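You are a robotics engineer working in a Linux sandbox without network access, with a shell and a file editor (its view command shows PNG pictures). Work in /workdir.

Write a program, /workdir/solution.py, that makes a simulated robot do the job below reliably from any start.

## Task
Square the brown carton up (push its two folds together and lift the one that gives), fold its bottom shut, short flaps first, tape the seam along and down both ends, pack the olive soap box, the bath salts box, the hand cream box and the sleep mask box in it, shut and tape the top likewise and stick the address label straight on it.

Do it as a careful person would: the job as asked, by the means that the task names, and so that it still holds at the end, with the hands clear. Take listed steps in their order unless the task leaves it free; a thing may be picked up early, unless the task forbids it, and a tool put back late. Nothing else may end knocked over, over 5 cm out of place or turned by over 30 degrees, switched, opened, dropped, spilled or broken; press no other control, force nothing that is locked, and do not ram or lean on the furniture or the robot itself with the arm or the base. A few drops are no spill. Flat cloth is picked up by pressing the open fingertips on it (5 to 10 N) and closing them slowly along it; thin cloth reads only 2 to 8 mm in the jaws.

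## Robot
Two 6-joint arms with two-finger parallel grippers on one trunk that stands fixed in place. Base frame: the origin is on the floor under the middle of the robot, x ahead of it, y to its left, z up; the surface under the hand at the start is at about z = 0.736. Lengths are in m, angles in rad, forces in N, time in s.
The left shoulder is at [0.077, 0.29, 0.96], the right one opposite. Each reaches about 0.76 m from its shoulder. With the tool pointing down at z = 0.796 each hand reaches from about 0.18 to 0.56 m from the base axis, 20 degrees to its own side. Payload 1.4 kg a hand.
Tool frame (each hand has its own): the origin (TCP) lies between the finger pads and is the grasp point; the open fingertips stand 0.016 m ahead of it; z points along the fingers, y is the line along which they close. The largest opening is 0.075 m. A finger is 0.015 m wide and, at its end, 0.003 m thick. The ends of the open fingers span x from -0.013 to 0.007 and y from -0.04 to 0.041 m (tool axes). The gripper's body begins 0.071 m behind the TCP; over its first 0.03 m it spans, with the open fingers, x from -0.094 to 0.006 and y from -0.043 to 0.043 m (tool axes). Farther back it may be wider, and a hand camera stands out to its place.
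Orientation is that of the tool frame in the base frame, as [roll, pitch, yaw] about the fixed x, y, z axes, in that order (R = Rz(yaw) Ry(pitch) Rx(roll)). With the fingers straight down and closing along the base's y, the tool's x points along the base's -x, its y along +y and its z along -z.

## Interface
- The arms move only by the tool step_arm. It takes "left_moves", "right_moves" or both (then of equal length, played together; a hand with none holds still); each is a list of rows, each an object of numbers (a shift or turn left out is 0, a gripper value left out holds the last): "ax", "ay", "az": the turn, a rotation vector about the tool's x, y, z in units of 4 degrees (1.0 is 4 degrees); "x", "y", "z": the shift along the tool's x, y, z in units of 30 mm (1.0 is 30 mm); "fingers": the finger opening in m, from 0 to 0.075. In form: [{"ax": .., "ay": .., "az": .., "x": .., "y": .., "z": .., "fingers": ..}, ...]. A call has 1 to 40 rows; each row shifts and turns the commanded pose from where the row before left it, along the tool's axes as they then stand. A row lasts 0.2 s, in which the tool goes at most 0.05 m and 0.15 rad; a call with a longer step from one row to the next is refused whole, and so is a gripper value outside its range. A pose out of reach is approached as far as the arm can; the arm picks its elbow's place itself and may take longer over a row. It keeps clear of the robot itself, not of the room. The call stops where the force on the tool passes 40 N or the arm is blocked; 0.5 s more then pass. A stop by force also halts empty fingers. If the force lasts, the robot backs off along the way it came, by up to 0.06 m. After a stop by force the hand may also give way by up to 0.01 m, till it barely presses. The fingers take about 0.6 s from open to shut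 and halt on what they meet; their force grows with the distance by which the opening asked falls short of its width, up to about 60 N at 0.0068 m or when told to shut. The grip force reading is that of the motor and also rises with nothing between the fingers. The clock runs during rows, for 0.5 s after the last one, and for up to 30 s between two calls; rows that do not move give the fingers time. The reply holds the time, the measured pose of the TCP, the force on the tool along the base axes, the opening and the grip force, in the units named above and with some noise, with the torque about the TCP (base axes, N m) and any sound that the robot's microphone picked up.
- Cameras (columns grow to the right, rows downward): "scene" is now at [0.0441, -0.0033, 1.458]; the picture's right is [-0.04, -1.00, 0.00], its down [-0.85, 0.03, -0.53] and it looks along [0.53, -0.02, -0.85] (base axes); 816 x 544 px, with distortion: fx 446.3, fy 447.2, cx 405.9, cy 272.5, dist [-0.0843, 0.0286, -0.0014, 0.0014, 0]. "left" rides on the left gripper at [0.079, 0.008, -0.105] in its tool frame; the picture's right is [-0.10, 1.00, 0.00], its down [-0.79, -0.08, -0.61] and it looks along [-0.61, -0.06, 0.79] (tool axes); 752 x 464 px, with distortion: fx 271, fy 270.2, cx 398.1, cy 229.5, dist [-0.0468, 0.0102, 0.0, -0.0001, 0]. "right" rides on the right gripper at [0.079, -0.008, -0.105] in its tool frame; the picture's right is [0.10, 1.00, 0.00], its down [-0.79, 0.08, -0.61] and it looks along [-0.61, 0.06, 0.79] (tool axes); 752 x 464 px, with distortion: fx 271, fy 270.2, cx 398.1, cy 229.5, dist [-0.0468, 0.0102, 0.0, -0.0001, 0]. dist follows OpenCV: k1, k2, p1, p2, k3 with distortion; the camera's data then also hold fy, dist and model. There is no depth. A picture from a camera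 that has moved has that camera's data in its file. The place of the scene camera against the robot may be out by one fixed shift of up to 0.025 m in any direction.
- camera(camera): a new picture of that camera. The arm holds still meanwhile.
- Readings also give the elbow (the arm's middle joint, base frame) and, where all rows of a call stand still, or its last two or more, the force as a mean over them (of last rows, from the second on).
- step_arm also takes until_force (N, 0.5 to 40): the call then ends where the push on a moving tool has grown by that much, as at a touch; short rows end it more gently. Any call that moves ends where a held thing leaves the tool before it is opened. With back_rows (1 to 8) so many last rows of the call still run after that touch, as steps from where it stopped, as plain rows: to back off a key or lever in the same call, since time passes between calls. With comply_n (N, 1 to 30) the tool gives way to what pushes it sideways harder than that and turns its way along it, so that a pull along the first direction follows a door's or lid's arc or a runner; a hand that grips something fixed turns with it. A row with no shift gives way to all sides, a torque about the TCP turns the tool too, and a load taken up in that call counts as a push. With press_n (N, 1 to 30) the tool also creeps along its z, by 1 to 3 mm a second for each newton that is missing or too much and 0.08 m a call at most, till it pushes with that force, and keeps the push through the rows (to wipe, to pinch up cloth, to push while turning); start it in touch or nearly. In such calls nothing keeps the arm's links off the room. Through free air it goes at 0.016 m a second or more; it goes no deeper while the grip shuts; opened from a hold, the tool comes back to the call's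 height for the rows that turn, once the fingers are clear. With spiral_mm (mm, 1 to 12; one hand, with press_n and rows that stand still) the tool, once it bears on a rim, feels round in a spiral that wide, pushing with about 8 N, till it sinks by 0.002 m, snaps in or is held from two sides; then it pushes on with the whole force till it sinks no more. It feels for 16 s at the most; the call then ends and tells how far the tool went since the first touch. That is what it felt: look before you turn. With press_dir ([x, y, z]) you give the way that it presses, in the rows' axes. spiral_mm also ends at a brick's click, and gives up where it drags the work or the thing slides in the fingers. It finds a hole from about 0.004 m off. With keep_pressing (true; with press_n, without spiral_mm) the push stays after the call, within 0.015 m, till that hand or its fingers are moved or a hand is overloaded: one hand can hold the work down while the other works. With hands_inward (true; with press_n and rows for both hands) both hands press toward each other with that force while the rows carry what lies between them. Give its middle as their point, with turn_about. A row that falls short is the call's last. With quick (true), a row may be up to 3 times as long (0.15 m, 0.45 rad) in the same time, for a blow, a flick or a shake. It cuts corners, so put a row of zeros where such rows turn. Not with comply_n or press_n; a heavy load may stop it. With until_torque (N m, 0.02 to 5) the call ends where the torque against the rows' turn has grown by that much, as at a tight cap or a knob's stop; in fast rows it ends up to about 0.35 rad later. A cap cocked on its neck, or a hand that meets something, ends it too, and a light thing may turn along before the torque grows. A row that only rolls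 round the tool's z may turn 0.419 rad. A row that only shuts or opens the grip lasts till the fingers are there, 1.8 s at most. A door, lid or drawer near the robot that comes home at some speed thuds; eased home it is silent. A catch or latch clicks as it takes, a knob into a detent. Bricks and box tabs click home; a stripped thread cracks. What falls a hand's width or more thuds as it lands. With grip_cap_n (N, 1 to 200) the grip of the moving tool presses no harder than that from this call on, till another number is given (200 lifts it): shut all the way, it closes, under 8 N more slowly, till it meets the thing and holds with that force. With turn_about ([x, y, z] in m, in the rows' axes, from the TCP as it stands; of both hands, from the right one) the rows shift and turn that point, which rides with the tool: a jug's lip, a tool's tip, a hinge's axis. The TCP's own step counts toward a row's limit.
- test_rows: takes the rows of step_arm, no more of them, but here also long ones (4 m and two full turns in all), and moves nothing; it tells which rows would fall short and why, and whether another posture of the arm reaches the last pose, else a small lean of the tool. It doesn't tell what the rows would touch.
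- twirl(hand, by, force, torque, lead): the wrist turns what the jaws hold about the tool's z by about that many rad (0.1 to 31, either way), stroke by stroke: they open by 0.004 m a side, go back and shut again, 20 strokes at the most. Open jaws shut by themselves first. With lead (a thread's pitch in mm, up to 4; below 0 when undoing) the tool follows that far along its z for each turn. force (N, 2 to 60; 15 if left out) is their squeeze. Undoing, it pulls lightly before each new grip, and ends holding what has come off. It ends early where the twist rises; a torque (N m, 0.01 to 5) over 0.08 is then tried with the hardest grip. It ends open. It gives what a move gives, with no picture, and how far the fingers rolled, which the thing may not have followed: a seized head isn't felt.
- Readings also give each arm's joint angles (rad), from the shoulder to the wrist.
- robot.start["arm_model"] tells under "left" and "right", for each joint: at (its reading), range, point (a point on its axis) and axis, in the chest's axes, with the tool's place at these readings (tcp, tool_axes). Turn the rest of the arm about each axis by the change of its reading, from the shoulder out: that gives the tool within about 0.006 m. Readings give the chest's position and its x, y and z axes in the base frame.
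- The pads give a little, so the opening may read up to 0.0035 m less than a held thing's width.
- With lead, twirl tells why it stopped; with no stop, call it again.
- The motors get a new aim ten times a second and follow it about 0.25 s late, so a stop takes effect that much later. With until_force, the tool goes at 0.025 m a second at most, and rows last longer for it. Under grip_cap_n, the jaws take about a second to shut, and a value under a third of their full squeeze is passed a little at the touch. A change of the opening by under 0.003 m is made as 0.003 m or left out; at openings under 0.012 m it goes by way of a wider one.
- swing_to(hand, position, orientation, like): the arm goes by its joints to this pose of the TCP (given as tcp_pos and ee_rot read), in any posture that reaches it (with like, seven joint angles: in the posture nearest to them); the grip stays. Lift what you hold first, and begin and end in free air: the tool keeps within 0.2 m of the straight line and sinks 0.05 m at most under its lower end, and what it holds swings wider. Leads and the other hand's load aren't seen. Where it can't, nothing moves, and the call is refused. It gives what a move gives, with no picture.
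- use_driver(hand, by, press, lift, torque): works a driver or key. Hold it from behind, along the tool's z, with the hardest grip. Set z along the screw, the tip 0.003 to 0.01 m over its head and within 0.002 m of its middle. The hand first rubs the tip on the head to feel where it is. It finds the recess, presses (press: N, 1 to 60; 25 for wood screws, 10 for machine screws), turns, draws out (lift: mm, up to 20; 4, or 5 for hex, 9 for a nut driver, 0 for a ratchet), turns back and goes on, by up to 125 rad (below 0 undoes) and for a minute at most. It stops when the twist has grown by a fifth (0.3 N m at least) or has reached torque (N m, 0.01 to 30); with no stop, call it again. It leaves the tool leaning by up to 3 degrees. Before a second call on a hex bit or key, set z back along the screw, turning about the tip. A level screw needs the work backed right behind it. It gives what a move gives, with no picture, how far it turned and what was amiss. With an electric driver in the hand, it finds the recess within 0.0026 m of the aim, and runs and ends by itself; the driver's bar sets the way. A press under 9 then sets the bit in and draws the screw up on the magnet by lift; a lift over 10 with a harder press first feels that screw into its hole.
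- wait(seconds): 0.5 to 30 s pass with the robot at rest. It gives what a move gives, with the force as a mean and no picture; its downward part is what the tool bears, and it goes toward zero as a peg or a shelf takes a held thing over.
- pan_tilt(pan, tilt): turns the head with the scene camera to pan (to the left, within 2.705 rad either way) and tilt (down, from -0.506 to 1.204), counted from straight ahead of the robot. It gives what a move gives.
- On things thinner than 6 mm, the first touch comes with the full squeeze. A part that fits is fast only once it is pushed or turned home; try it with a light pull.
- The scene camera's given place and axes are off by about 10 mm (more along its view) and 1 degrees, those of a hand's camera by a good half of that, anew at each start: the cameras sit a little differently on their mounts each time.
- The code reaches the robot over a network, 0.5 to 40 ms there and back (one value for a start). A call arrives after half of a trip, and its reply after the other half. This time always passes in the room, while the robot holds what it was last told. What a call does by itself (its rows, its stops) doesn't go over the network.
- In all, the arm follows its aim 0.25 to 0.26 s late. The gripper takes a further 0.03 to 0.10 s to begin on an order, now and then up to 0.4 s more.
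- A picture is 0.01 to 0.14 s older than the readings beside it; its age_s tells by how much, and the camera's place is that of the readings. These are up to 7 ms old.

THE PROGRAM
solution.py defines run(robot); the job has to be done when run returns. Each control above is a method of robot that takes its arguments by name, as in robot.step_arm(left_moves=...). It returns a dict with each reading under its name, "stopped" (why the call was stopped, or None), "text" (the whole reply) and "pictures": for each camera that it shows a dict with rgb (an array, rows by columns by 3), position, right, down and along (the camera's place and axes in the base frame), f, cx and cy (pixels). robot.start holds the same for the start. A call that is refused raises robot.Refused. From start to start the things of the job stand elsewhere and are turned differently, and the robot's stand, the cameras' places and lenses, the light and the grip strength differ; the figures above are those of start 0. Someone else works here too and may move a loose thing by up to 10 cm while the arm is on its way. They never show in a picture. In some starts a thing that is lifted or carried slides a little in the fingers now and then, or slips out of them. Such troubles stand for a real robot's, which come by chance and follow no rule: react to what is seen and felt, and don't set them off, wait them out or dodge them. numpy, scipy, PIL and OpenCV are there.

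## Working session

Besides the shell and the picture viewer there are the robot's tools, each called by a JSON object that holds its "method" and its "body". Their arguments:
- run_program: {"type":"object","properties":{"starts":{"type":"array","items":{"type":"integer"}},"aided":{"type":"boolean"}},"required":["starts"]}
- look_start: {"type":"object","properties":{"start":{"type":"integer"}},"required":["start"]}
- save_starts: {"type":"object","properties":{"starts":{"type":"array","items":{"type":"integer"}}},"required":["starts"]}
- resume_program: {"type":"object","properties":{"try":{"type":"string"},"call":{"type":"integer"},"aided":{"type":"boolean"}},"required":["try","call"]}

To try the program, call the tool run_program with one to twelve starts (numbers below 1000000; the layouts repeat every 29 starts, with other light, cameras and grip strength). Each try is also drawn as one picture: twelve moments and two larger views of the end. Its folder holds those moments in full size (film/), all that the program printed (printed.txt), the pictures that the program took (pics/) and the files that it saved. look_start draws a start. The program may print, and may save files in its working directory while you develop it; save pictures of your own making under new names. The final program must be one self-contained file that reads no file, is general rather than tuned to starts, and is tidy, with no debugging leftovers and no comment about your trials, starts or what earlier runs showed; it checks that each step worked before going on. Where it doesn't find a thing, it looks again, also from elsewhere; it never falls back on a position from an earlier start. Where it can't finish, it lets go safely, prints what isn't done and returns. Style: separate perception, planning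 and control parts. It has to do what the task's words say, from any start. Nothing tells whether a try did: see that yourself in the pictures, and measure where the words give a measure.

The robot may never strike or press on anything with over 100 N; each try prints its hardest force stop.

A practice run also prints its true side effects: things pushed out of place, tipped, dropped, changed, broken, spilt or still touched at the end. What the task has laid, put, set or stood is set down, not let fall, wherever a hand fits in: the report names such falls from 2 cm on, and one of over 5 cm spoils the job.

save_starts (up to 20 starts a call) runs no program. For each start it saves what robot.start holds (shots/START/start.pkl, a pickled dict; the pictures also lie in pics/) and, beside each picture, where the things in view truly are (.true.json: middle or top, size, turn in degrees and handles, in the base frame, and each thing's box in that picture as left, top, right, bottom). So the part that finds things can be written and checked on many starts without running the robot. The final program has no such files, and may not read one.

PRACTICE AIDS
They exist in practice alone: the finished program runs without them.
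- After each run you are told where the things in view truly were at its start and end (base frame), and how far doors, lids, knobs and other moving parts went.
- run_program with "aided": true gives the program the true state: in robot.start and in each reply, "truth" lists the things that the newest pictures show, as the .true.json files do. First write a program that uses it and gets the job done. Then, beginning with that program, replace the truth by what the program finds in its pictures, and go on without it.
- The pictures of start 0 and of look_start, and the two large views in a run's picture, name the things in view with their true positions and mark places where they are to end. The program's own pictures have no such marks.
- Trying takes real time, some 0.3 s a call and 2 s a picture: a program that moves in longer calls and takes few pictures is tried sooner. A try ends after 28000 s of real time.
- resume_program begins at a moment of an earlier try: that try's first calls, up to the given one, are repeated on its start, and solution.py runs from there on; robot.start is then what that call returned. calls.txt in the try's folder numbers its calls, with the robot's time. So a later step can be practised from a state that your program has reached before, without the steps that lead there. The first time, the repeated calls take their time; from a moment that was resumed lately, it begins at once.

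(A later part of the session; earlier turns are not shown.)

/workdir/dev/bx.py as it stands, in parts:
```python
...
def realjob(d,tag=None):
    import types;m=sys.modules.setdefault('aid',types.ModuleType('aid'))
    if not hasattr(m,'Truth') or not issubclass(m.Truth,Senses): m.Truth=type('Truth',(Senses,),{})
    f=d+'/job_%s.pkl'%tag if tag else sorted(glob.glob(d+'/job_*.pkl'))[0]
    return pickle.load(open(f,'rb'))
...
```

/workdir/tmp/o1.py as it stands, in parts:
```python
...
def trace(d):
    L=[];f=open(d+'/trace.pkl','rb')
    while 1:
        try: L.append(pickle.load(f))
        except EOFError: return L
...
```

```bash
cd /workdir && cat src/35_outlines.py && cat dev/aid.py dev/mk.sh dev/bx.py
```

```text
# ======================================================================================
# Perception: the goods, the tape gun and the label, by their outlines
# ======================================================================================

def covered(view, image, parts):
    """The sum of an image over the outline of some convex parts, given by their corners."""
    outlines = [np.clip(view.project(part), -500, 1500) for part in parts]
    pixels = np.vstack(outlines)
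    (x0, y0), (x1, y1) = np.maximum(pixels.min(0), 0).astype(int), np.maximum(pixels.max(0) + 2, 0).astype(int)
    window = image[y0:y1, x0:x1]
    mask = np.zeros(window.shape, np.uint8)
    for outline in outlines if mask.size else ():
        cv2.fillConvexPoly(mask, cv2.convexHull(np.int32(8 * (outline - (x0, y0)) + 0.5)), 1, shift=3)
    return float(np.vdot(window, mask))


def facing(pictures, point, count):
    """The pictures that show a point best: unhidden, from near and from above."""
    def worth(picture):
        view, away = picture.view, picture.view.pose[0] - point
        shown = sample(picture.open, view.project(point + 0.03 * CORNERS)).mean()
        return (shown * max(unit(away)[2], 0.2)) ** 2 * view.focal[0] / max(norm(away), 0.3)

    return sorted((picture for picture in pictures if worth(picture) > 0), key=worth, reverse=True)[:count]


def fit_outline(shape, sights, starts, spread, prior=0.01):
    """The numbers at which the parts shape(numbers) cover the most evidence, and the mean evidence under them.

    A sight is a picture, its evidence from -1 to 1, and the indices of the parts that this is about."""
    def sums(x, images):
        parts = shape(x)
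        return vec(*(covered(picture.view, image, [parts[k] for k in which]) for (picture, _, which), image in zip(sights, images)))

    evidence, shown = [picture.open * image for picture, image, _ in sights], [picture.open for picture, _, _ in sights]
    areas = sums(starts[0], shown) + 200
    weights = 1 / np.sqrt(areas) / np.sqrt(areas).sum()

    def cover(x):
        return 0.001 / prior * weights @ sums(x, evidence)

    x, _ = max((search(cover, start, spread, np.inf, 15 + 4 * len(start), 1) for start in starts), key=lambda fits: fits[1])
    return x, weights @ sums(x, evidence) / (weights @ (sums(x, shown) + 50))


def plan_view(pictures, mask, grid):
    """The mean of a mask over the pictures that show each point of a grid."""
    total, count = np.zeros((2,) + grid.shape[:-1], np.float32)
    for picture in pictures:
        pixels = picture.view.project(grid)
        total += sample(mask(picture) * picture.open, pixels)
        count += sample(picture.open, pixels)
    return total / (count + 0.15 * len(pictures))


def peak(grid, scores):
    return grid[np.unravel_index(scores.argmax(), scores.shape)]


def spot_goods(name, pictures, table, expected=None):
    """The point on the table at which the colour of one of the goods shows most, the more so near an expected one; or None."""
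    grid = plan_grid(0.005, table.height + 0.025)
    votes = plan_view(pictures, lambda picture: picture.print_of(name), grid) * (table.inset(grid) > -0.02) * (norm(grid[..., :2], axis=-1) < 0.88)
    votes = cv2.GaussianBlur(votes, (0, 0), 3) - cv2.GaussianBlur(votes, (0, 0), 12)
    votes -= cv2.dilate(cv2.blur(plan_view(pictures, Picture.red, grid), (3, 3)), np.ones((19, 19)))
    nearness = 1 if expected is None else 1 / (1 + (norm(grid - expected, axis=-1) / 0.2) ** 2)
    return peak(grid, votes * nearness) if votes.max() > 0.06 else None


def goods_sights(name, pictures, point):
    """The evidence for one of the goods near a point: most for its own colour, and some for all that is nothing else."""
    sights = []
    for picture in facing(pictures, point, 6):
        foreign = [picture.print_of(other) for other in GOODS if other != name] + [picture.dark(), picture.board() * (0.5 if name == GOODS[2] else 1)]
        table_top = cv2.morphologyEx(picture.table(), cv2.MORPH_OPEN, np.ones((5, 5)))
        sights.append((picture, np.maximum(0.3 - 0.5 * np.max(foreign, 0) - 1.1 * table_top, 2 * picture.print_of(name) - 1), [0]))
    return sights


def find_goods(name, pictures, table, known=None, tumbled=True):
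    """One of the boxes as it lies on the table: pose, with x along its length, and half sizes; or None.

    A box that is `known` has kept its size and, unless it may have `tumbled`, the face that it lies on."""
    half, floor = (known[1], known[0][0][2] - known[1][2]) if known else (USUAL_HALF[name], table.height)
    middle = spot_goods(name, pictures, table, known and known[0][0])
    sights = middle is not None and goods_sights(name, pictures, middle)
    if not sights:
        return None

    def box(numbers):
        x, y, yaw, growth, face = numbers
        size = np.roll(half, int(face)) * (1 + np.clip(growth, -0.13, 0.13))
        return (vec(x, y, floor + size[2]), rot_z(yaw)), vec(max(size[:2]), min(size[:2]), size[2])

    faces = [0] + [face for face in (1, 2) if tumbled and abs(half[2 - face] - half[2]) > 0.004]
    starts = [(*middle[:2], yaw, 0, face) for face in faces for yaw in rad([0, 60, 120])]
    numbers, quality = fit_outline(lambda numbers: [corners(box(numbers))], sights, starts, (0.012, 0.012, 0.5, 0.0 if known else 0.06, 0))
    if known and known[0][1][:, 0] @ rot_z(numbers[2])[:, 0] < 0:
        numbers[2] += np.pi
    return box(numbers) if quality > 0.23 else None


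def gun_sights(pictures, pose):
    """The evidence for the tape gun near a pose: for its handle with its roll, and for its handle with its hub."""
    sights = []
    for picture in facing(pictures, pose[0], 4):
        red, orange, table = picture.red(), picture.orange(), picture.table()
        hub = local(pose, picture.view.pose[0])[2] > 0.04
        sights += [(picture, 1.4 * np.maximum(red, orange) - 0.6 * table - 0.4, [0, 1]), (picture, 1.7 * red - 0.3 * table - 0.7, [0, 2][:1 + hub])]
    return sights


def find_gun(pictures, table):
    """The pose of the tape gun as it lies on the table, or None."""
    grid = plan_grid(0.005, table.height + 2 * GUN_HEIGHT)
    red, orange = (plan_view(pictures, mask, grid) * (table.inset(grid) > -0.1) for mask in (Picture.red, Picture.orange))
    hub = peak(grid, cv2.GaussianBlur(red, (0, 0), 4) * cv2.GaussianBlur(orange, (0, 0), 9))
    yaw = max(rad(np.arange(0, 360, 4)), key=lambda yaw: sample(red, (place(
        (hub, rot_z(yaw)), HANDLE[0][0] - ROLL + np.outer(np.linspace(-0.06, 0.06, 20), X)) - grid[0, 0])[:, 1::-1] / 0.005).sum())

    def pose(x):
        return vec(x[0], x[1], table.height + GUN_HEIGHT) - rot_z(x[2]) @ ROLL, rot_z(x[2])

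    sights = gun_sights(pictures, pose((*hub[:2], yaw)))
    if not sights:
        return None
    x, quality = fit_outline(lambda x: [place(pose(x), part) for part in GUN_PARTS], sights, [(*hub[:2], yaw)], (0.01, 0.01, 0.1), 0.002)
    return pose(x) if quality > 0.45 else None


def find_gun_grip(pictures, hand, grip):
    """The hand's pose on the gun that it holds, which may have slid and tipped between the fingers; or None."""
    def pose(x):
        return compose(hand, compose((vec(x[0], 0.0, x[1]), rot_y(x[2])), invert(grip)))

    x, quality = fit_outline(lambda x: [place(pose(x), part) for part in GUN_PARTS], gun_sights(pictures, pose(np.zeros(3))),
                             [np.zeros(3)], (0.005, 0.003, 0.08), 0.3)
    return compose(invert(pose(x)), hand) if quality > 0.45 else None


def find_rectangle(grid, inside, around, half):
    """The pose in a level grid of the rectangle that best holds one mask and is ringed by another, and how well, up to 2."""
    pitch = grid[1, 0, 0] - grid[0, 0, 0]
    steps = np.arange(-int(norm(half) / pitch) - 6, int(norm(half) / pitch) + 7) * pitch
    offsets = np.stack(np.meshgrid(steps, steps, [0.0], indexing="ij"), -1)[:, :, 0]
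    fits = []
    for yaw in rad(np.arange(-90, 90, 3)):
        beyond = (np.abs(offsets @ rot_z(yaw)) - half)[..., :2].max(-1)
        scores = sum(cv2.filter2D(np.float32(mask), -1, np.float32(kernel / kernel.sum()))
                     for mask, kernel in ((inside, beyond < 0), (around, (beyond > 0) & (beyond < 0.022))))
        fits.append(((peak(grid, scores), rot_z(yaw)), scores.max()))
    return max(fits, key=lambda one: one[1])


def fit_label(pictures, guess, spread):
    """The label's pose near a guess, level, with the spread of its x, y, z and turn; or None."""
    def pose(x):
        return guess[0] + x[:3], guess[1] @ rot_z(x[3])

    sights = [(picture, 2 * cv2.morphologyEx(picture.white(), cv2.MORPH_CLOSE, np.ones((11, 11))) - 1, [0])
              for picture in facing(pictures, guess[0], 4)]
    if not sights:
        return None
    x, quality = fit_outline(lambda x: [corners((pose(x), LABEL_HALF))], sights, [np.zeros(4)], spread, 0.002)
    return pose(x) if quality > 0.4 else None


def find_label(pictures, table):
    """The label's pose on its feeder, or None."""
    grid = plan_grid(0.005, table.height + 2 * FEEDER[1][2])
    white, dark = (plan_view(pictures, mask, grid) * (table.inset(grid) > 0) for mask in (Picture.white, Picture.dark))
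    return fit_label(pictures, find_rectangle(grid, white - dark / 2, dark - white, LABEL_HALF)[0], (0.01, 0.01, 0.0005, 0.15))


def find_flat_carton(picture, table):
    """The flat carton's rough pose, or None: on the table under its middle, x from the fold beside the upper short wall."""
    grid = plan_grid(0.005, table.height + 0.01)
    pixels = picture.view.project(grid)
    board = sample(picture.board() * within(picture.light, -0.6, 0.4, 0.2), pixels) * (table.inset(grid) > -0.02) * (norm(grid[..., :2], axis=-1) < 0.88)
    board = np.where(sample(picture.open, pixels) > 0.5, board, 0.3)
    (middle, R), score = find_rectangle(grid, board, -board, FLAT_HALF)

    def slit_light(pose):
        lines = [[(x, y, 0.012) for y in np.arange(0.06, 0.115, 0.004)] for x in (SHORT - LONG) / 2 + np.arange(-0.016, 0.017, 0.001)]
        return sum(sample(picture.light, picture.view.project(place(pose, lines * vec(1, s, 1)))).mean(1).min() for s in (-1, 1))

    return min(((middle - 0.01 * UP, rot_z(half) @ R) for half in (0, np.pi)), key=slit_light) if score > 0.45 else None
"runs Job steps with logging; truth senses where asked"
from feas import *
class Truth(Senses):
    "logs the senses against the truth; saves the pictures for offline work"
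    USE=set();G=None
    def true_carton(s,e):
        for g in (e,e.inverted()):
            c=true_carton(s.now,g);c=c.at(compose(s.G,c.pose));c=c if g is e else c.inverted()
            if c.pose[1][:,2]@e.pose[1][:,2]>-.3: break
        return c
    def true(s,n,e,*a):
        if n in('carton','hanging'): return s.true_carton(e)
        if n=='gun': p=compose(s.G,tpose(s.now['red tape gun']));return vec(*p[0][:2],e[0][2]),p[1]
        if n=='label': p=compose(s.G,tpose(s.now['address label']));y0=heading(e[1][:,0]);return p[0],rot_z(y0+wrap(heading(p[1][:,1])-y0,np.pi))
        if n=='box':
            t=s.now[a[0]];p=compose(s.G,tpose(t));y=heading(p[1][:,int(t['size'][1]>t['size'][0])]);y0=heading(e[1][:,0]);return p[0],rot_z(y0+wrap(y-y0,np.pi))
        if n=='gun_grip':
            g=s.now['red tape gun'];P=compose(s.rig.pose('right'),invert(e));c=local(P,place(s.G,g['centre']));d=c-local(P,place(s.G,g['handles'][0]))
            return compose(invert((c,rot_y(-np.arctan2(d[2],d[0])))),e)
def diff(a,e):
    if isinstance(a,Carton): return '%s th%.0f up%s lo%s'%(diff(a.pose,e.pose),deg(a.angle),*np.round(deg(a.flaps)).astype(int))
    return 'd%s r%s'%(np.round(local(e,a[0])*1000).astype(int),np.round(deg(turn_of(e[1].T@a[1]))).astype(int))
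def sq(t): return ' '.join(t.split()).replace('[ ','[')
def logged(s,n,e,a,real,tag=''):
    r=s.rig.robot;n0=r.n;s.now={};got=full=None;look=Rig.look;AG.clear()
    def lk(rig,name='scene'): v=look(rig,name);s.now.update(v.truth);return v
    Rig.look=lk
    try: full=real();got=full[0] if tag and n=='box' else full
    except Unfinished as x:
        if n not in s.USE or tag: raise
        print('   sense',n,'failed:',x)
    finally:
        Rig.look=look
        try: t=s.true(n,got or e,*a) if s.now and s.G else None
        except (KeyError,AttributeError) as x: t=None
        pickle.dump(dict(sense=n,find=bool(tag),expected=e,details=a,true=t,got=got,views=(n0+1,r.n),usual=s.usual),open('sense_%04d.pkl'%r.n,'wb'))
        big=got is None or (t is not None and worst_err(got,t)>.008)
        line=sq('#%d %s%s %s'%(r.n,tag,n,diff(got or t or e,e))+(' FAILED' if got is None else ' ERR '+err(got,t) if t is not None else '')+(' ag%.2f'%AG[-1] if AG else ''))
        with open('trace.txt','a') as f: print(line,file=f)
        if big or LOUD: print(line)
    return t if n in s.USE and t is not None and not tag else full
LOUD=[];AG=[]
_ag=sol.agreement
def ag(*a): AG.append(_ag(*a));return AG[-1]
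sol.agreement=ag
_ts=sol.tape_shares
def ts(*a): r=_ts(*a);print('tape shares',[None if x is None else round(float(x),2) for x in r]);return r
sol.tape_shares=ts
def worst_err(g,t): return .6*norm(rim_points(stacked(g.panels()))-rim_points(stacked(t.panels())),axis=1)[:160].max() if isinstance(g,Carton) else np.dot(apart(g,t),(1,.05))
def wrapsense(n): setattr(Truth,n,lambda s,e,*a:logged(s,n,e,a,lambda:getattr(Senses,n)(s,e,*a)))
def err(g,t): return diff(Carton(g.pose,g.angle-t.angle,g.flaps-t.flaps),t) if isinstance(g,Carton) else diff(g,t)
for n in('carton','hanging','gun','gun_grip','box','label'): wrapsense(n)
_find=Bench.find
def find(J,name,finder,*places):
    J.rest();n,e={'carton':('carton',J.carton),'tape gun':('gun',J.gun),'label':('label',J.label)}.get(name) or (('box',J.goods[name][0]) if name in GOODS else ('label',finder.keywords['guess']))
    return logged(J.senses,n,e,(name,),lambda:_find(J,name,finder,*places),'find ')
Bench.find=find
_perf=Job.perform
def perform(s,p):
    if not s.rig.load['left'].source or 1: save(s,'c%d'%s.rig.robot.n,True)
    print('> #%d'%s.rig.robot.n,p.manoeuvre.func.__name__,brief(result(p)),worst(p) if p.ease()<.001 else '');return _perf(s,p)
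Job.perform=perform
_call=Rig.call
def call(s,name,**kw):
    "trace of each move to trace.txt"
    r=_call(s,name,**kw)
    if name=='step_arm':
        import traceback
        w=next(('%s:%d'%(fr.name,fr.lineno) for fr in traceback.extract_stack()[::-1] if ('60_moves' in fr.filename or '80_job' in fr.filename) and fr.name!='roll'),'')
        T=s.robot.now;t=''
        try: c=true_carton(T);t='C%s y%.0f z%s th%.0f %s'%(np.round(c.pose[0]*1000).astype(int),deg(heading(c.pose[1][:,0])),np.round(c.pose[1][:,2],2),deg(c.angle),np.round(deg(c.flaps)).astype(int).ravel())
        except Exception: c=None
        with open('trace.txt','a') as f: print(sq('#%d %s %s %s'%(s.robot.n,w,' '.join('%s lag%s P%s w%.1f'%(h[0],np.round(s.lag(h)*1000).astype(int),np.round(s.push(h)).astype(int),s.width(h)*1000) for h in HANDS if h+'_moves' in kw),t)),file=f)
        with open('trace.pkl','ab') as f: pickle.dump(dict(n=s.robot.n,where=w,T=T,aim=dict(s.aim),pose={h:s.pose(h) for h in HANDS},w={h:s.width(h) for h in HANDS},load=dict(s.load),text=r['text'],t=r.get('t')),f)
    return r
Rig.call=call
def save(J,i,quiet=False):
    r=J.rig.robot;J.rig.robot=None;J.rig.reading={k:v for k,v in J.rig.reading.items() if k!='pictures'}
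    pickle.dump((J,r.n,r.T),open('job_%s.pkl'%i,'wb'));J.rig.robot=r
    if not quiet: print('== step',i,'at call',r.n,'t %.0f cpu %.0f'%(J.rig.reading['t'],time.process_time()))
def load(robot,run,i):
    J,robot.n,T=pickle.load(open(rundir(run)+'/job_%s.pkl'%i,'rb'));J.rig.robot=robot;robot.T={**T,**robot.T};return J
def quiet():
    "everything goes to log.txt; only troubles are printed"
    import builtins;P=builtins.print
    def pr(*a,**k):
        if 'file' in k: return P(*a,**k)
        t=' '.join(map(str,a))
        with open('log.txt','a') as f: P(t,file=f)
        if t.startswith(('Trouble','UNFIN','The label')): P(t[:130])
    builtins.print=pr
def steps(J,first=0,last=99,attempts=2):
    sol.ATTEMPTS=attempts
    for i,(n,f) in list(enumerate(J.steps()))[first:last+1]:
        if not J.carry_out(n,f):
            for c in CAMERAS: J.rig.look(c)
            save(J,'end');break
        if i==0 and J.rig.robot.T:
            from data import gauge
            J.senses.G=gauge(flat_of(J.carton),J.rig.robot.T)
        save(J,i+1)
    return J
def fresh(robot): rig=Rig(robot);return Job(rig,Truth(rig))
def quick(robot):
    "a Job as after the survey, from the stored world of this start (0..28)"
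    from data import gauge,raw
    s=int(os.getcwd().split('start')[-1]);r0,f,B,g,l,tb,bases=world(s);rig=Rig(robot);rig.arm,rig.mount=r0.arm,r0.mount
    for h in HANDS: rig.anchor(h)
    rig.turn_head(-0.2,1.0)
    J=Job(rig,Truth(rig));J.table,J.carton,J.goods,J.gun,J.gun_home,J.label=tb,lying(f,rad(2)),B,g,g,l;J.senses.table=tb;J.senses.G=gauge(f,raw(s)[3]);J.senses.usual=bases if isinstance(bases,dict) else {}
    J.rest();return J
#!/bin/bash
{ echo "import sys; sys.path.insert(0,'/workdir/dev')"; echo "from aid import *"; cat; cat <<'X'
def run(robot):
    try: exp(Spy(robot))
    except Unfinished as e: print("UNFINISHED",e)
    finally: robot.pan_tilt(pan=2.6,tilt=-0.5)
X
} > /workdir/solution.py
python3 /workdir/dev/lint.py
"test set for the goods finder: surveys and box senses of runs"
from dry import *
import warnings;warnings.simplefilter('ignore')
def realjob(d,tag=None):
    import types;m=sys.modules.setdefault('aid',types.ModuleType('aid'))
    if not hasattr(m,'Truth') or not issubclass(m.Truth,Senses): m.Truth=type('Truth',(Senses,),{})
    f=d+'/job_%s.pkl'%tag if tag else sorted(glob.glob(d+'/job_*.pkl'))[0]
    return pickle.load(open(f,'rb'))
def pictures(d,J,a,b):
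    V=[loadview(f) for f in sorted(glob.glob(d+'/view_*.pkl')) if a<=int(f[-8:-4])<=b]
    for v in V: Rig.correct(J.rig,v)
    return [J.senses.picture(v) for v in V]
def truebox(J,t):
    p=compose(J.senses.G,tpose(t));return p,np.array(t['size'])/2
def surveys(pat='08[3-9]'): return [os.path.dirname(f) for f in sorted(glob.glob('/workdir/runs/%s*/job_1.pkl'%pat))]
def senses(pat='0[78]*',kind='box'):
    return [f for f in sorted(glob.glob('/workdir/runs/%s/sense_*.pkl'%pat)) if pickle.load(open(f,'rb'))['sense']==kind and glob.glob(os.path.dirname(f)+'/job_*.pkl') and glob.glob(os.path.dirname(f)+'/view_*.pkl')]
```

```bash
cd /workdir && cat dev/tr.sh && dev/tr.sh 088_start42 736 775 | cut -c1-150 && tail -25 runs/088_start42/log.txt | cut -c1-200 && cat tmp/j1.py && cat dev/v.py
```

```text
#!/bin/bash
# tr.sh run from to
awk -F'[# ]' -v a=$2 -v b=$3 '$2>=a&&$2<=b' $(ls -d /workdir/runs/$1* | head -1)/trace.txt | sed 's/ z\[-\?[01]\..*th/ th/; s/\[0 0 0 0 0 0 0 0\]//; s/ lag//g' | cut -c1-170
#738 take_label:653 l[-1 -2 2] P[2 0 0] w36.1 C[404 -169 784] y-61 th90 [0 0 0 0 90 90 90 90]
#739 take_label:653 l[-1 1 -3] P[2 0 1] w36.1 C[404 -169 784] y-61 th90 [0 0 0 0 90 90 90 90]
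#740 take_label:653 l[0 1 -2] P[1 0 1] w36.1 C[404 -169 784] y-61 th90 [0 0 0 0 90 90 90 90]
#742 label d[2 1 0] r[0 0 1] ERR d[0 0 -2] r[0 0 0]
#743 take_label:655 l[1 1 2] P[1 0 0] w36.1 C[404 -169 784] y-61 th90 [0 0 0 0 90 90 90 90]
#744 take_label:655 l[0 0 0] P[1 0 0] w36.1 C[404 -169 784] y-61 th90 [0 0 0 0 90 90 90 90]
#745 take_label:656 l[1 -1 10] P[3 0 -3] w0.2 C[404 -169 784] y-61 th90 [0 0 0 0 90 90 90 90]
#746 take_label:656 l[0 -2 2] P[3 1 -1] w25.3 C[404 -169 784] y-61 th90 [0 0 0 0 90 90 90 90]
#747 perform:155 l[-1 0 -1] P[0 0 0] w25.3 r[0 4 -1] P[-1 -1 0] w0.0 C[404 -169 784] y-61 th90 [0 0 0 0 90 90 90 90]
#748 perform:155 l[-1 0 -1] P[1 0 0] w50.4 C[404 -169 784] y-61 th90 [0 0 0 0 90 90 90 90]
#749 back_off:711 l[-1 1 -2] P[0 0 0] w50.4 C[404 -169 784] y-61 th90 [0 0 0 0 90 90 90 90]
#750 rest:35 l[0 0 0] P[0 0 0] w0.0 C[404 -169 784] y-61 th90 [0 0 0 0 90 90 90 90]
#751 rest:35 r[1 5 -2] P[-1 -2 1] w0.0 C[404 -169 784] y-61 th90 [0 0 0 0 90 90 90 0]
#754 find carton d[1 0 -1] r[0 0 0] th91 up[88 90 88 91] lo[89 90 90 90] ERR d[1 -2 -4] r[-1 0 0] th1 up[-2 0 -2 0] lo[0 0 0 0] ag0.91
#757 find gun d[-2 -3 0] r[0 0 -2] ERR d[-4 1 0] r[0 0 -1]
#760 find label d[-39 -2 0] r[0 0 3] ERR d[-1 1 1] r[0 0 -1]
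#761 take_label:653 l[0 -2 -1] P[1 0 0] w36.1 C[404 -169 784] y-61 th90 [0 0 0 0 90 90 90 90]
#762 take_label:653 l[-1 2 -2] P[0 0 0] w36.1 C[404 -169 784] y-61 th90 [0 0 0 0 90 90 90 90]
#763 take_label:653 l[-1 -1 -1] P[2 0 1] w36.1 C[404 -169 784] y-61 th90 [0 0 0 0 90 90 90 90]
#765 label d[-8 -2 1] r[0 0 2] ERR d[-10 -1 2] r[0 0 1]
#766 take_label:655 l[2 -1 3] P[1 0 0] w36.1 C[404 -170 784] y-61 th90 [90 0 0 0 90 90 90 90]
#767 take_label:655 l[0 1 0] P[1 0 0] w36.1 C[404 -169 784] y-61 th90 [90 0 0 0 90 90 90 90]
#768 take_label:656 l[0 0 1] P[0 0 0] w0.0 C[404 -169 784] y-61 th90 [90 0 0 0 90 90 90 90]
#769 take_label:656 l[-1 1 -1] P[1 0 0] w25.1 C[404 -169 784] y-61 th90 [90 0 0 0 90 90 90 90]
#770 perform:155 l[0 0 0] P[0 0 0] w25.1 r[1 2 0] P[-2 0 1] w0.0 C[404 -169 784] y-61 th90 [90 0 0 0 90 90 90 90]
#771 perform:155 l[1 0 1] P[0 0 0] w49.9 C[404 -169 784] y-61 th90 [90 0 0 0 90 90 90 90]
#772 back_off:711 l[-1 -1 -2] P[1 0 0] w49.9 C[404 -169 784] y-61 th90 [90 0 0 0 90 90 90 90]
#773 rest:35 l[1 -2 0] P[-2 0 1] w0.0 C[404 -169 784] y-61 th90 [0 0 0 0 90 90 90 0]
#774 rest:35 r[2 2 -3] P[-3 -1 1] w0.0 C[404 -169 784] y-61 th90 [0 0 0 0 90 90 90 0]
#677 gun d[-6 -2 0] r[0 0 -1] ERR d[-9 0 0] r[0 0 -1]
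#688 gun_grip d[-1 0 0] r[0 0 0] ERR d[4 1 -5] r[0 -2 0]
  #700 heard: rip
  #701 heard: snap, rip
  #705 heard: rip
  #706 heard: rip
  #709 heard: rip, rip
  #710 heard: rip, rip
  #711 heard: rip
  #713 heard: rip
  #717 heard: rip
  #718 heard: rip
  #719 heard: snap, rip
  #720 heard: snap
tape shares [None, 1.0, 1.0]
== step 9 at call 737 t 1254 cpu 149
> #737 take_label  
Trouble with sticking the label on: the left hand has missed its grip.
> #760 take_label  
#765 label d[-8 -2 1] r[0 0 2] ERR d[-10 -1 2] r[0 0 1]
Trouble with sticking the label on: the left hand has missed its grip.
> #783 take_label  
#788 label d[-16 -1 0] r[0 0 1] ERR d[-18 2 3] r[0 0 -2]
Trouble with sticking the label on: the left hand has missed its grip.
== step end at call 799 t 1318 cpu 153
import sys;sys.path.insert(0,'/workdir/dev');sys.path.insert(0,'/workdir/tmp')
from bx import *
from o1 import trace
import re
"j1.py run hand calls...: aimed joints, joint lag, remarks in the reply"
d=rundir(sys.argv[1]);J=realjob(d)[0];h=sys.argv[2];N=list(map(int,sys.argv[3:]));A=J.rig.arm[h]
for t in trace(d):
    if t['n'] in N:
        q,s=A.inverse(t['aim'][h]);x=[l for l in t['text'].split('\n') if not re.match(r'(t:|left|right|chest|head)',l)]
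        print(t['n'],np.round(deg(q)).astype(int),'short %.0f'%(s*1000),'lag',np.round(deg(A.joints(t['pose'][h])-q)).astype(int),' '.join(x)[:200])
from dev import *
import argparse
ap=argparse.ArgumentParser();ap.add_argument('run',nargs='?');ap.add_argument('-s',default=':');ap.add_argument('-c',type=int,default=4);ap.add_argument('-z',type=float,default=1);ap.add_argument('--hz',type=float);ap.add_argument('--crop',default='250,60,750,440');ap.add_argument('--hcrop');ap.add_argument('-n');ap.add_argument('-k');ap.add_argument('--noflip',action='store_true')
a=ap.parse_args()
run=a.run or sorted(os.listdir('/workdir/runs'))[-1]
fs=sorted(glob.glob(rundir(run)+'/view_*.pkl'))
if a.k: fs=[f for f in fs if any((lambda r:int(r[0])<=int(f[-8:-4])<=int(r[-1]))(k.split('-')) for k in a.k.split(','))]
V=[loadview(f) for f in fs]
if a.n: V=[v for v in V if v.name in a.n.split(',')]
V=eval('V[%s]'%a.s);ims=[]
for v in V:
    im=bgr(v);cr=a.crop if v.name=='scene' else a.hcrop;z=a.z if v.name=='scene' else (a.hz or a.z*(1 if a.hcrop else .665))
    if cr: x0,y0,x1,y1=map(int,cr.split(','));im=im[y0:y1,x0:x1]
    if v.name!='scene' and not a.noflip: im=im[::-1,::-1]
    ims.append(cv2.resize(im,None,fx=z,fy=z,interpolation=cv2.INTER_CUBIC if z>1 else cv2.INTER_AREA))
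mont(ims,'/workdir/tmp/m0.png',min(a.c,len(ims)),1,[v.n for v in V])
```

```bash
cd /workdir && for s in 39 40 41 45 47; do echo == $s; grep -E "take_label|label d|lay_label" runs/088_start$s/trace.txt | cut -c1-75; done
```

```text
== 39
#700 take_label:653 l lag[0 -1 -4] P[0 0 0] w35.9 C[469 -220 800] y-71 z[-0
#701 take_label:653 l lag[-2 2 -5] P[-1 0 0] w35.9 C[469 -220 800] y-71 z[-
#702 take_label:653 l lag[1 2 5] P[0 0 0] w35.9 C[469 -220 800] y-71 z[-0. 
#704 label d[-2 1 0] r[0 0 0] ERR d[-2 0 -1] r[0 0 0]
#705 take_label:655 l lag[1 -2 4] P[1 0 0] w35.9 C[469 -220 800] y-71 z[-0.
#706 take_label:655 l lag[-2 0 -2] P[0 0 0] w35.9 C[469 -220 800] y-71 z[-0
#707 take_label:655 l lag[2 -3 10] P[1 0 0] w35.9 C[469 -220 800] y-71 z[-0
#708 take_label:656 l lag[1 -3 11] P[1 0 -1] w0.0 C[469 -220 800] y-71 z[-0
#709 take_label:656 l lag[2 -3 10] P[0 0 0] w25.0 C[469 -220 800] y-71 z[-0
#723 find label d[2 0 -2] r[0 0 0] ERR d[2 -1 -3] r[0 0 0]
#724 take_label:653 l lag[-2 0 -2] P[1 0 0] w35.9 C[469 -220 800] y-71 z[-0
#725 take_label:653 l lag[0 1 -2] P[0 0 0] w35.9 C[469 -220 800] y-71 z[-0.
#726 take_label:653 l lag[-1 0 -1] P[0 0 0] w35.9 C[469 -220 800] y-71 z[-0
#728 label d[-2 0 0] r[0 0 0] ERR d[0 0 -3] r[0 0 0]
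#729 take_label:655 l lag[0 -1 -1] P[0 0 0] w35.9 C[469 -220 800] y-71 z[-0
#730 take_label:655 l lag[1 -1 4] P[1 0 0] w35.9 C[469 -220 800] y-71 z[-0.
#731 take_label:655 l lag[0 0 -2] P[1 0 0] w35.9 C[469 -220 800] y-71 z[-0.
#732 take_label:656 l lag[2 0 10] P[2 0 -2] w0.4 C[469 -220 800] y-71 z[-0.
#733 take_label:657 l lag[0 0 -4] P[1 0 0] w0.4 C[469 -220 800] y-71 z[-0. 
#734 take_label:658 l lag[0 1 -4] P[0 0 0] w0.4 C[469 -220 800] y-71 z[-0. 
#735 lay_label:686 r lag[-8 -3 -2] P[0 0 1] w45.2 C[469 -220 800] y-71 z[-0
#736 lay_label:686 r lag[2 1 -1] P[0 0 2] w45.2 C[469 -220 800] y-71 z[-0. 
#737 lay_label:686 r lag[0 0 1] P[1 0 1] w45.2 C[469 -220 800] y-71 z[-0. -
#738 lay_label:687 l lag[-2 -1 -1] P[-1 2 1] w0.4 C[469 -220 800] y-71 z[-0
#739 lay_label:687 l lag[-2 1 -6] P[-1 1 1] w0.4 C[469 -220 800] y-71 z[-0.
#740 lay_label:687 l lag[2 0 1] P[-1 2 1] w0.4 C[469 -220 800] y-71 z[-0. -
#743 lay_label:690 l lag[5 -4 5] P[-2 3 2] w0.4 C[469 -220 800] y-71 z[-0. 
#744 lay_label:691 r lag[-2 -1 8] P[1 1 -9] w45.2 C[469 -220 800] y-70 z[0.
#745 lay_label:692 l lag[5 -4 6] P[-2 3 2] w14.0 C[468 -219 800] y-70 z[-0.
#746 lay_label:693 l lag[4 -3 5] P[-1 2 1] w14.0 C[468 -219 800] y-70 z[-0.
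#747 lay_label:694 r lag[-3 2 2] P[0 0 2] w45.2 C[468 -219 800] y-70 z[-0. 
#755 find label d[0 3 1] r[0 0 -4] ERR d[2 1 -7] r[-1 0 -1]
== 40
#659 take_label:653 l lag[-2 3 0] P[0 0 0] w36.1 C[478 -157 788] y-54 z[0. 
#660 take_label:653 l lag[0 -1 -1] P[1 0 0] w36.1 C[478 -157 788] y-54 z[0.
#661 take_label:653 l lag[1 0 -1] P[-1 0 1] w36.1 C[478 -157 788] y-54 z[0.
#663 label d[-2 1 -1] r[0 0 0] ERR d[-1 1 -1] r[0 0 0]
#664 take_label:655 l lag[0 1 2] P[1 0 0] w36.1 C[478 -157 788] y-54 z[0. 0
#665 take_label:655 l lag[1 0 0] P[0 0 0] w36.1 C[478 -157 788] y-54 z[0. 0
#666 take_label:656 l lag[5 0 13] P[2 -1 -2] w0.4 C[478 -157 788] y-54 z[0.
#667 take_label:657 l lag[2 -3 2] P[0 0 0] w0.4 C[478 -157 788] y-54 z[0. 0
#668 take_label:658 l lag[1 -2 3] P[1 0 0] w0.4 C[478 -157 788] y-54 z[0. 0
#669 lay_label:686 r lag[-2 1 0] P[0 0 0] w45.6 C[478 -157 788] y-54 z[0. 0
#670 lay_label:686 r lag[0 -1 0] P[0 0 0] w45.6 C[478 -157 788] y-54 z[0. 0
#671 lay_label:687 l lag[4 1 -2] P[0 0 0] w0.4 C[478 -157 788] y-54 z[0. 0.
#672 lay_label:687 l lag[-2 -3 -1] P[0 0 1] w0.4 C[478 -157 788] y-54 z[0. 
#673 lay_label:687 l lag[0 1 4] P[1 -1 0] w0.4 C[478 -157 788] y-54 z[0. 0.
#676 lay_label:690 l lag[0 4 6] P[0 -1 0] w0.4 C[478 -157 788] y-54 z[0. 0.
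#677 lay_label:691 r lag[3 0 3] P[0 0 -8] w45.2 C[477 -157 788] y-53 z[-0. 
#678 lay_label:692 l lag[-1 3 5] P[1 0 0] w14.4 C[476 -156 788] y-53 z[-0. 
#679 lay_label:693 l lag[-2 4 5] P[1 -1 -1] w14.4 C[476 -156 788] y-53 z[-0
#680 lay_label:694 r lag[2 1 1] P[0 0 0] w45.6 C[476 -156 788] y-53 z[-0. -
#688 find label d[-7 -3 0] r[0 0 -6] ERR d[2 -2 -3] r[-1 0 -1]
== 41
#444 find label d[0 -4 -1] r[0 0 4] ERR d[-1 -4 0] r[0 0 4]
#607 find label d[1 1 -1] r[0 0 1] ERR d[0 -2 -1] r[0 0 4]
#841 take_label:653 l lag[4 2 0] P[-5 3 3] w36.0 C[486 -169 794] y-56 z[-0.
#842 take_label:653 l lag[-1 1 -4] P[-6 3 3] w36.0 C[486 -169 794] y-56 z[-
#843 take_label:653 l lag[0 1 -2] P[-6 3 4] w36.0 C[486 -169 794] y-56 z[-0
#845 label d[-4 2 2] r[0 0 -5] ERR d[-4 0 0] r[0 0 0]
#846 take_label:655 l lag[-1 -2 3] P[-3 2 2] w36.0 C[486 -169 794] y-56 z[-
#847 take_label:655 l lag[1 1 0] P[-3 2 2] w36.0 C[486 -169 794] y-56 z[-0.
#848 take_label:656 l lag[4 1 7] P[-1 1 0] w0.3 C[486 -169 794] y-56 z[-0. 
#849 take_label:657 l lag[1 0 -1] P[-2 1 1] w0.3 C[486 -169 794] y-56 z[-0.
#850 take_label:658 l lag[-1 1 -2] P[-1 0 1] w0.3 C[486 -169 794] y-56 z[-0
#851 lay_label:686 r lag[10 -1 -3] P[-1 0 1] w45.1 C[486 -169 794] y-56 z[-
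#852 lay_label:686 r lag[6 0 -7] P[-2 0 4] w45.1 C[486 -169 794] y-56 z[-0.
#853 lay_label:686 r lag[10 -2 3] P[-2 0 2] w45.1 C[486 -169 794] y-56 z[-0
#854 lay_label:687 l lag[8 -3 16] P[2 -3 -2] w0.3 C[486 -169 794] y-56 z[-0
#855 lay_label:687 l lag[-1 0 -2] P[2 -3 -2] w0.3 C[486 -169 794] y-56 z[-0
#856 lay_label:687 l lag[0 0 -1] P[2 -3 -2] w0.3 C[486 -169 794] y-56 z[-0.
#859 lay_label:690 l lag[1 0 7] P[1 -1 -2] w0.3 C[486 -169 794] y-56 z[-0. 
#860 lay_label:691 r lag[-15 -4 7] P[0 0 -7] w44.9 C[484 -167 794] y-52 z[-
#861 lay_label:692 l lag[-2 1 -3] P[0 1 -1] w14.3 C[484 -167 794] y-52 z[-0
#862 lay_label:693 l lag[-4 5 -14] P[-1 2 2] w14.3 C[484 -167 794] y-52 z[-
#863 lay_label:694 r lag[-16 0 7] P[0 0 1] w45.1 C[484 -167 794] y-52 z[-0.
#871 find label d[1 -4 0] r[0 0 -4] ERR d[4 -4 -4] r[-1 0 0]
== 45
#629 take_label:653 l lag[-3 -1 -1] P[0 0 0] w36.0 C[455 -187 792] y-62 z[-
#630 take_label:653 l lag[0 1 -1] P[0 0 0] w36.0 C[455 -187 792] y-62 z[-0.
#632 label d[-2 0 -1] r[0 0 0] ERR d[0 -1 -2] r[0 0 0]
#633 take_label:655 l lag[0 2 0] P[0 0 0] w36.0 C[456 -187 792] y-62 z[-0. 
#634 take_label:655 l lag[0 -2 1] P[0 0 0] w36.0 C[456 -187 792] y-62 z[-0.
#635 take_label:655 l lag[0 2 -3] P[0 0 0] w36.0 C[456 -187 792] y-62 z[-0.
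#636 take_label:656 l lag[4 0 11] P[0 0 -2] w0.3 C[456 -187 792] y-62 z[-0.
#637 take_label:657 l lag[1 -1 -2] P[0 0 0] w0.3 C[456 -187 792] y-62 z[-0.
#638 take_label:658 l lag[2 -1 0] P[-1 0 0] w0.3 C[456 -187 792] y-62 z[-0.
#639 lay_label:686 r lag[-2 -4 2] P[1 1 -2] w44.4 C[456 -187 792] y-62 z[-0
#640 lay_label:686 r lag[2 0 -1] P[0 1 -1] w44.4 C[456 -187 792] y-62 z[-0.
#641 lay_label:686 r lag[-2 -1 -1] P[0 1 -1] w44.4 C[456 -187 792] y-62 z[-
#642 lay_label:687 l lag[-2 -1 0] P[1 -1 -1] w0.3 C[456 -187 792] y-62 z[-0
#643 lay_label:687 l lag[0 1 0] P[1 -1 -1] w0.3 C[456 -187 792] y-62 z[-0. 
#646 lay_label:690 l lag[2 0 2] P[1 -1 -1] w0.3 C[456 -187 792] y-62 z[-0. 
#647 lay_label:691 r lag[-3 0 7] P[1 1 -11] w44.4 C[456 -187 792] y-62 z[-0
#648 lay_label:692 l lag[3 -1 4] P[1 -1 -1] w14.2 C[456 -187 792] y-62 z[-0
#649 lay_label:693 l lag[2 0 1] P[1 -1 -1] w14.2 C[456 -187 792] y-62 z[-0.
#650 lay_label:694 r lag[-3 2 1] P[1 1 -2] w44.4 C[456 -187 792] y-62 z[-0.
#658 find label d[-3 2 1] r[0 0 0] ERR d[2 0 -4] r[-1 0 0]
== 47
#688 take_label:653 l lag[-2 1 -1] P[0 0 0] w36.0 C[440 -171 800] y-58 z[0.
#689 take_label:653 l lag[1 -1 2] P[0 0 0] w36.0 C[440 -171 800] y-58 z[0. 
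#690 take_label:653 l lag[-1 -1 -1] P[1 0 0] w36.0 C[440 -171 800] y-58 z[0
#692 label d[-5 -1 -1] r[0 0 0] ERR d[-5 0 -1] r[0 0 0]
#693 take_label:655 l lag[-1 0 -4] P[1 0 0] w36.0 C[440 -171 800] y-58 z[0.
#694 take_label:655 l lag[-1 -1 -2] P[1 0 -1] w36.0 C[440 -171 800] y-58 z[
#695 take_label:655 l lag[-1 1 2] P[2 0 -1] w36.0 C[440 -171 800] y-58 z[0.
#696 take_label:656 l lag[1 1 12] P[2 0 -2] w0.3 C[440 -171 800] y-58 z[0. 
#697 take_label:657 l lag[0 2 2] P[0 0 0] w0.3 C[440 -171 800] y-58 z[0. 0.
#698 take_label:658 l lag[-1 1 2] P[1 0 0] w0.3 C[440 -171 800] y-58 z[0. 0
#699 lay_label:686 r lag[-2 4 -1] P[0 -1 2] w45.2 C[440 -171 800] y-58 z[0.
#700 lay_label:686 r lag[-1 -2 -1] P[0 -1 2] w45.2 C[440 -171 800] y-58 z[0
#701 lay_label:686 r lag[-1 1 -1] P[0 -1 2] w45.2 C[440 -171 800] y-58 z[0.
#702 lay_label:687 l lag[-3 -1 -2] P[1 0 -1] w0.3 C[440 -171 800] y-58 z[0.
#703 lay_label:687 l lag[-1 1 -2] P[1 -1 -1] w0.3 C[440 -171 800] y-58 z[0.
#704 lay_label:687 l lag[3 0 2] P[0 0 0] w0.3 C[440 -171 800] y-58 z[0. 0. 
#707 lay_label:690 l lag[2 -2 5] P[2 -2 -2] w0.3 C[440 -171 800] y-58 z[0. 
#708 lay_label:691 r lag[2 1 5] P[0 0 -7] w45.2 C[440 -171 800] y-58 z[-0. 
#709 lay_label:692 l lag[2 -2 3] P[2 -2 -2] w14.2 C[440 -170 800] y-58 z[-0
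#710 lay_label:693 l lag[2 0 1] P[1 -1 -1] w14.2 C[440 -170 800] y-58 z[-0.
#711 lay_label:694 r lag[3 2 0] P[0 -1 2] w45.2 C[440 -170 800] y-58 z[-0. 
#719 find label d[2 2 0] r[0 0 3] ERR d[0 0 -4] r[-1 0 0]
```

```bash
cd /workdir && cat > tmp/w1.py <<'E'
import sys;sys.path.insert(0,'/workdir/dev');sys.path.insert(0,'/workdir/tmp')
from bx import *
from o1 import trace
for d in sorted(glob.glob('/workdir/runs/08[048]_*')):
    if not os.path.exists(d+'/trace.pkl'): continue
    realjob(d)
    E=Counter();L=Counter()
    for t in trace(d):
        for h in HANDS:
            w=round(t['w'][h]*1000,2)
            if w<1: (L if h=='left' and 'label' in t['where'] and 'smooth' not in t['where'] else E)[w]+=1
    print(d[-11:],dict(E),dict(L))
E
python3 tmp/w1.py; rm -f tmp/m0.png; python3 dev/v.py 088_start40 -k 662-675 -c 2 -z 1.3 --crop 200,20,700,400 --hz 0.87
```

```text
080_start14 {0.0: 193} {0.4: 11}
084_start31 {0.0: 280} {}
084_start33 {0.0: 459} {0.4: 10}
084_start35 {0.0: 304} {}
084_start36 {0.0: 277} {}
084_start37 {0.0: 93} {}
084_start38 {0.0: 19} {}
088_start39 {0.0: 521} {0.0: 1, 0.4: 11}
088_start40 {0.0: 438} {0.4: 10}
088_start41 {0.0: 620} {0.3: 11}
088_start42 {0.0: 476} {0.2: 1, 0.0: 2}
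088_start44 {0.0: 550} {}
088_start45 {0.0: 402} {0.3: 10}
088_start46 {0.0: 325} {}
088_start47 {0.0: 448} {0.3: 11}
```

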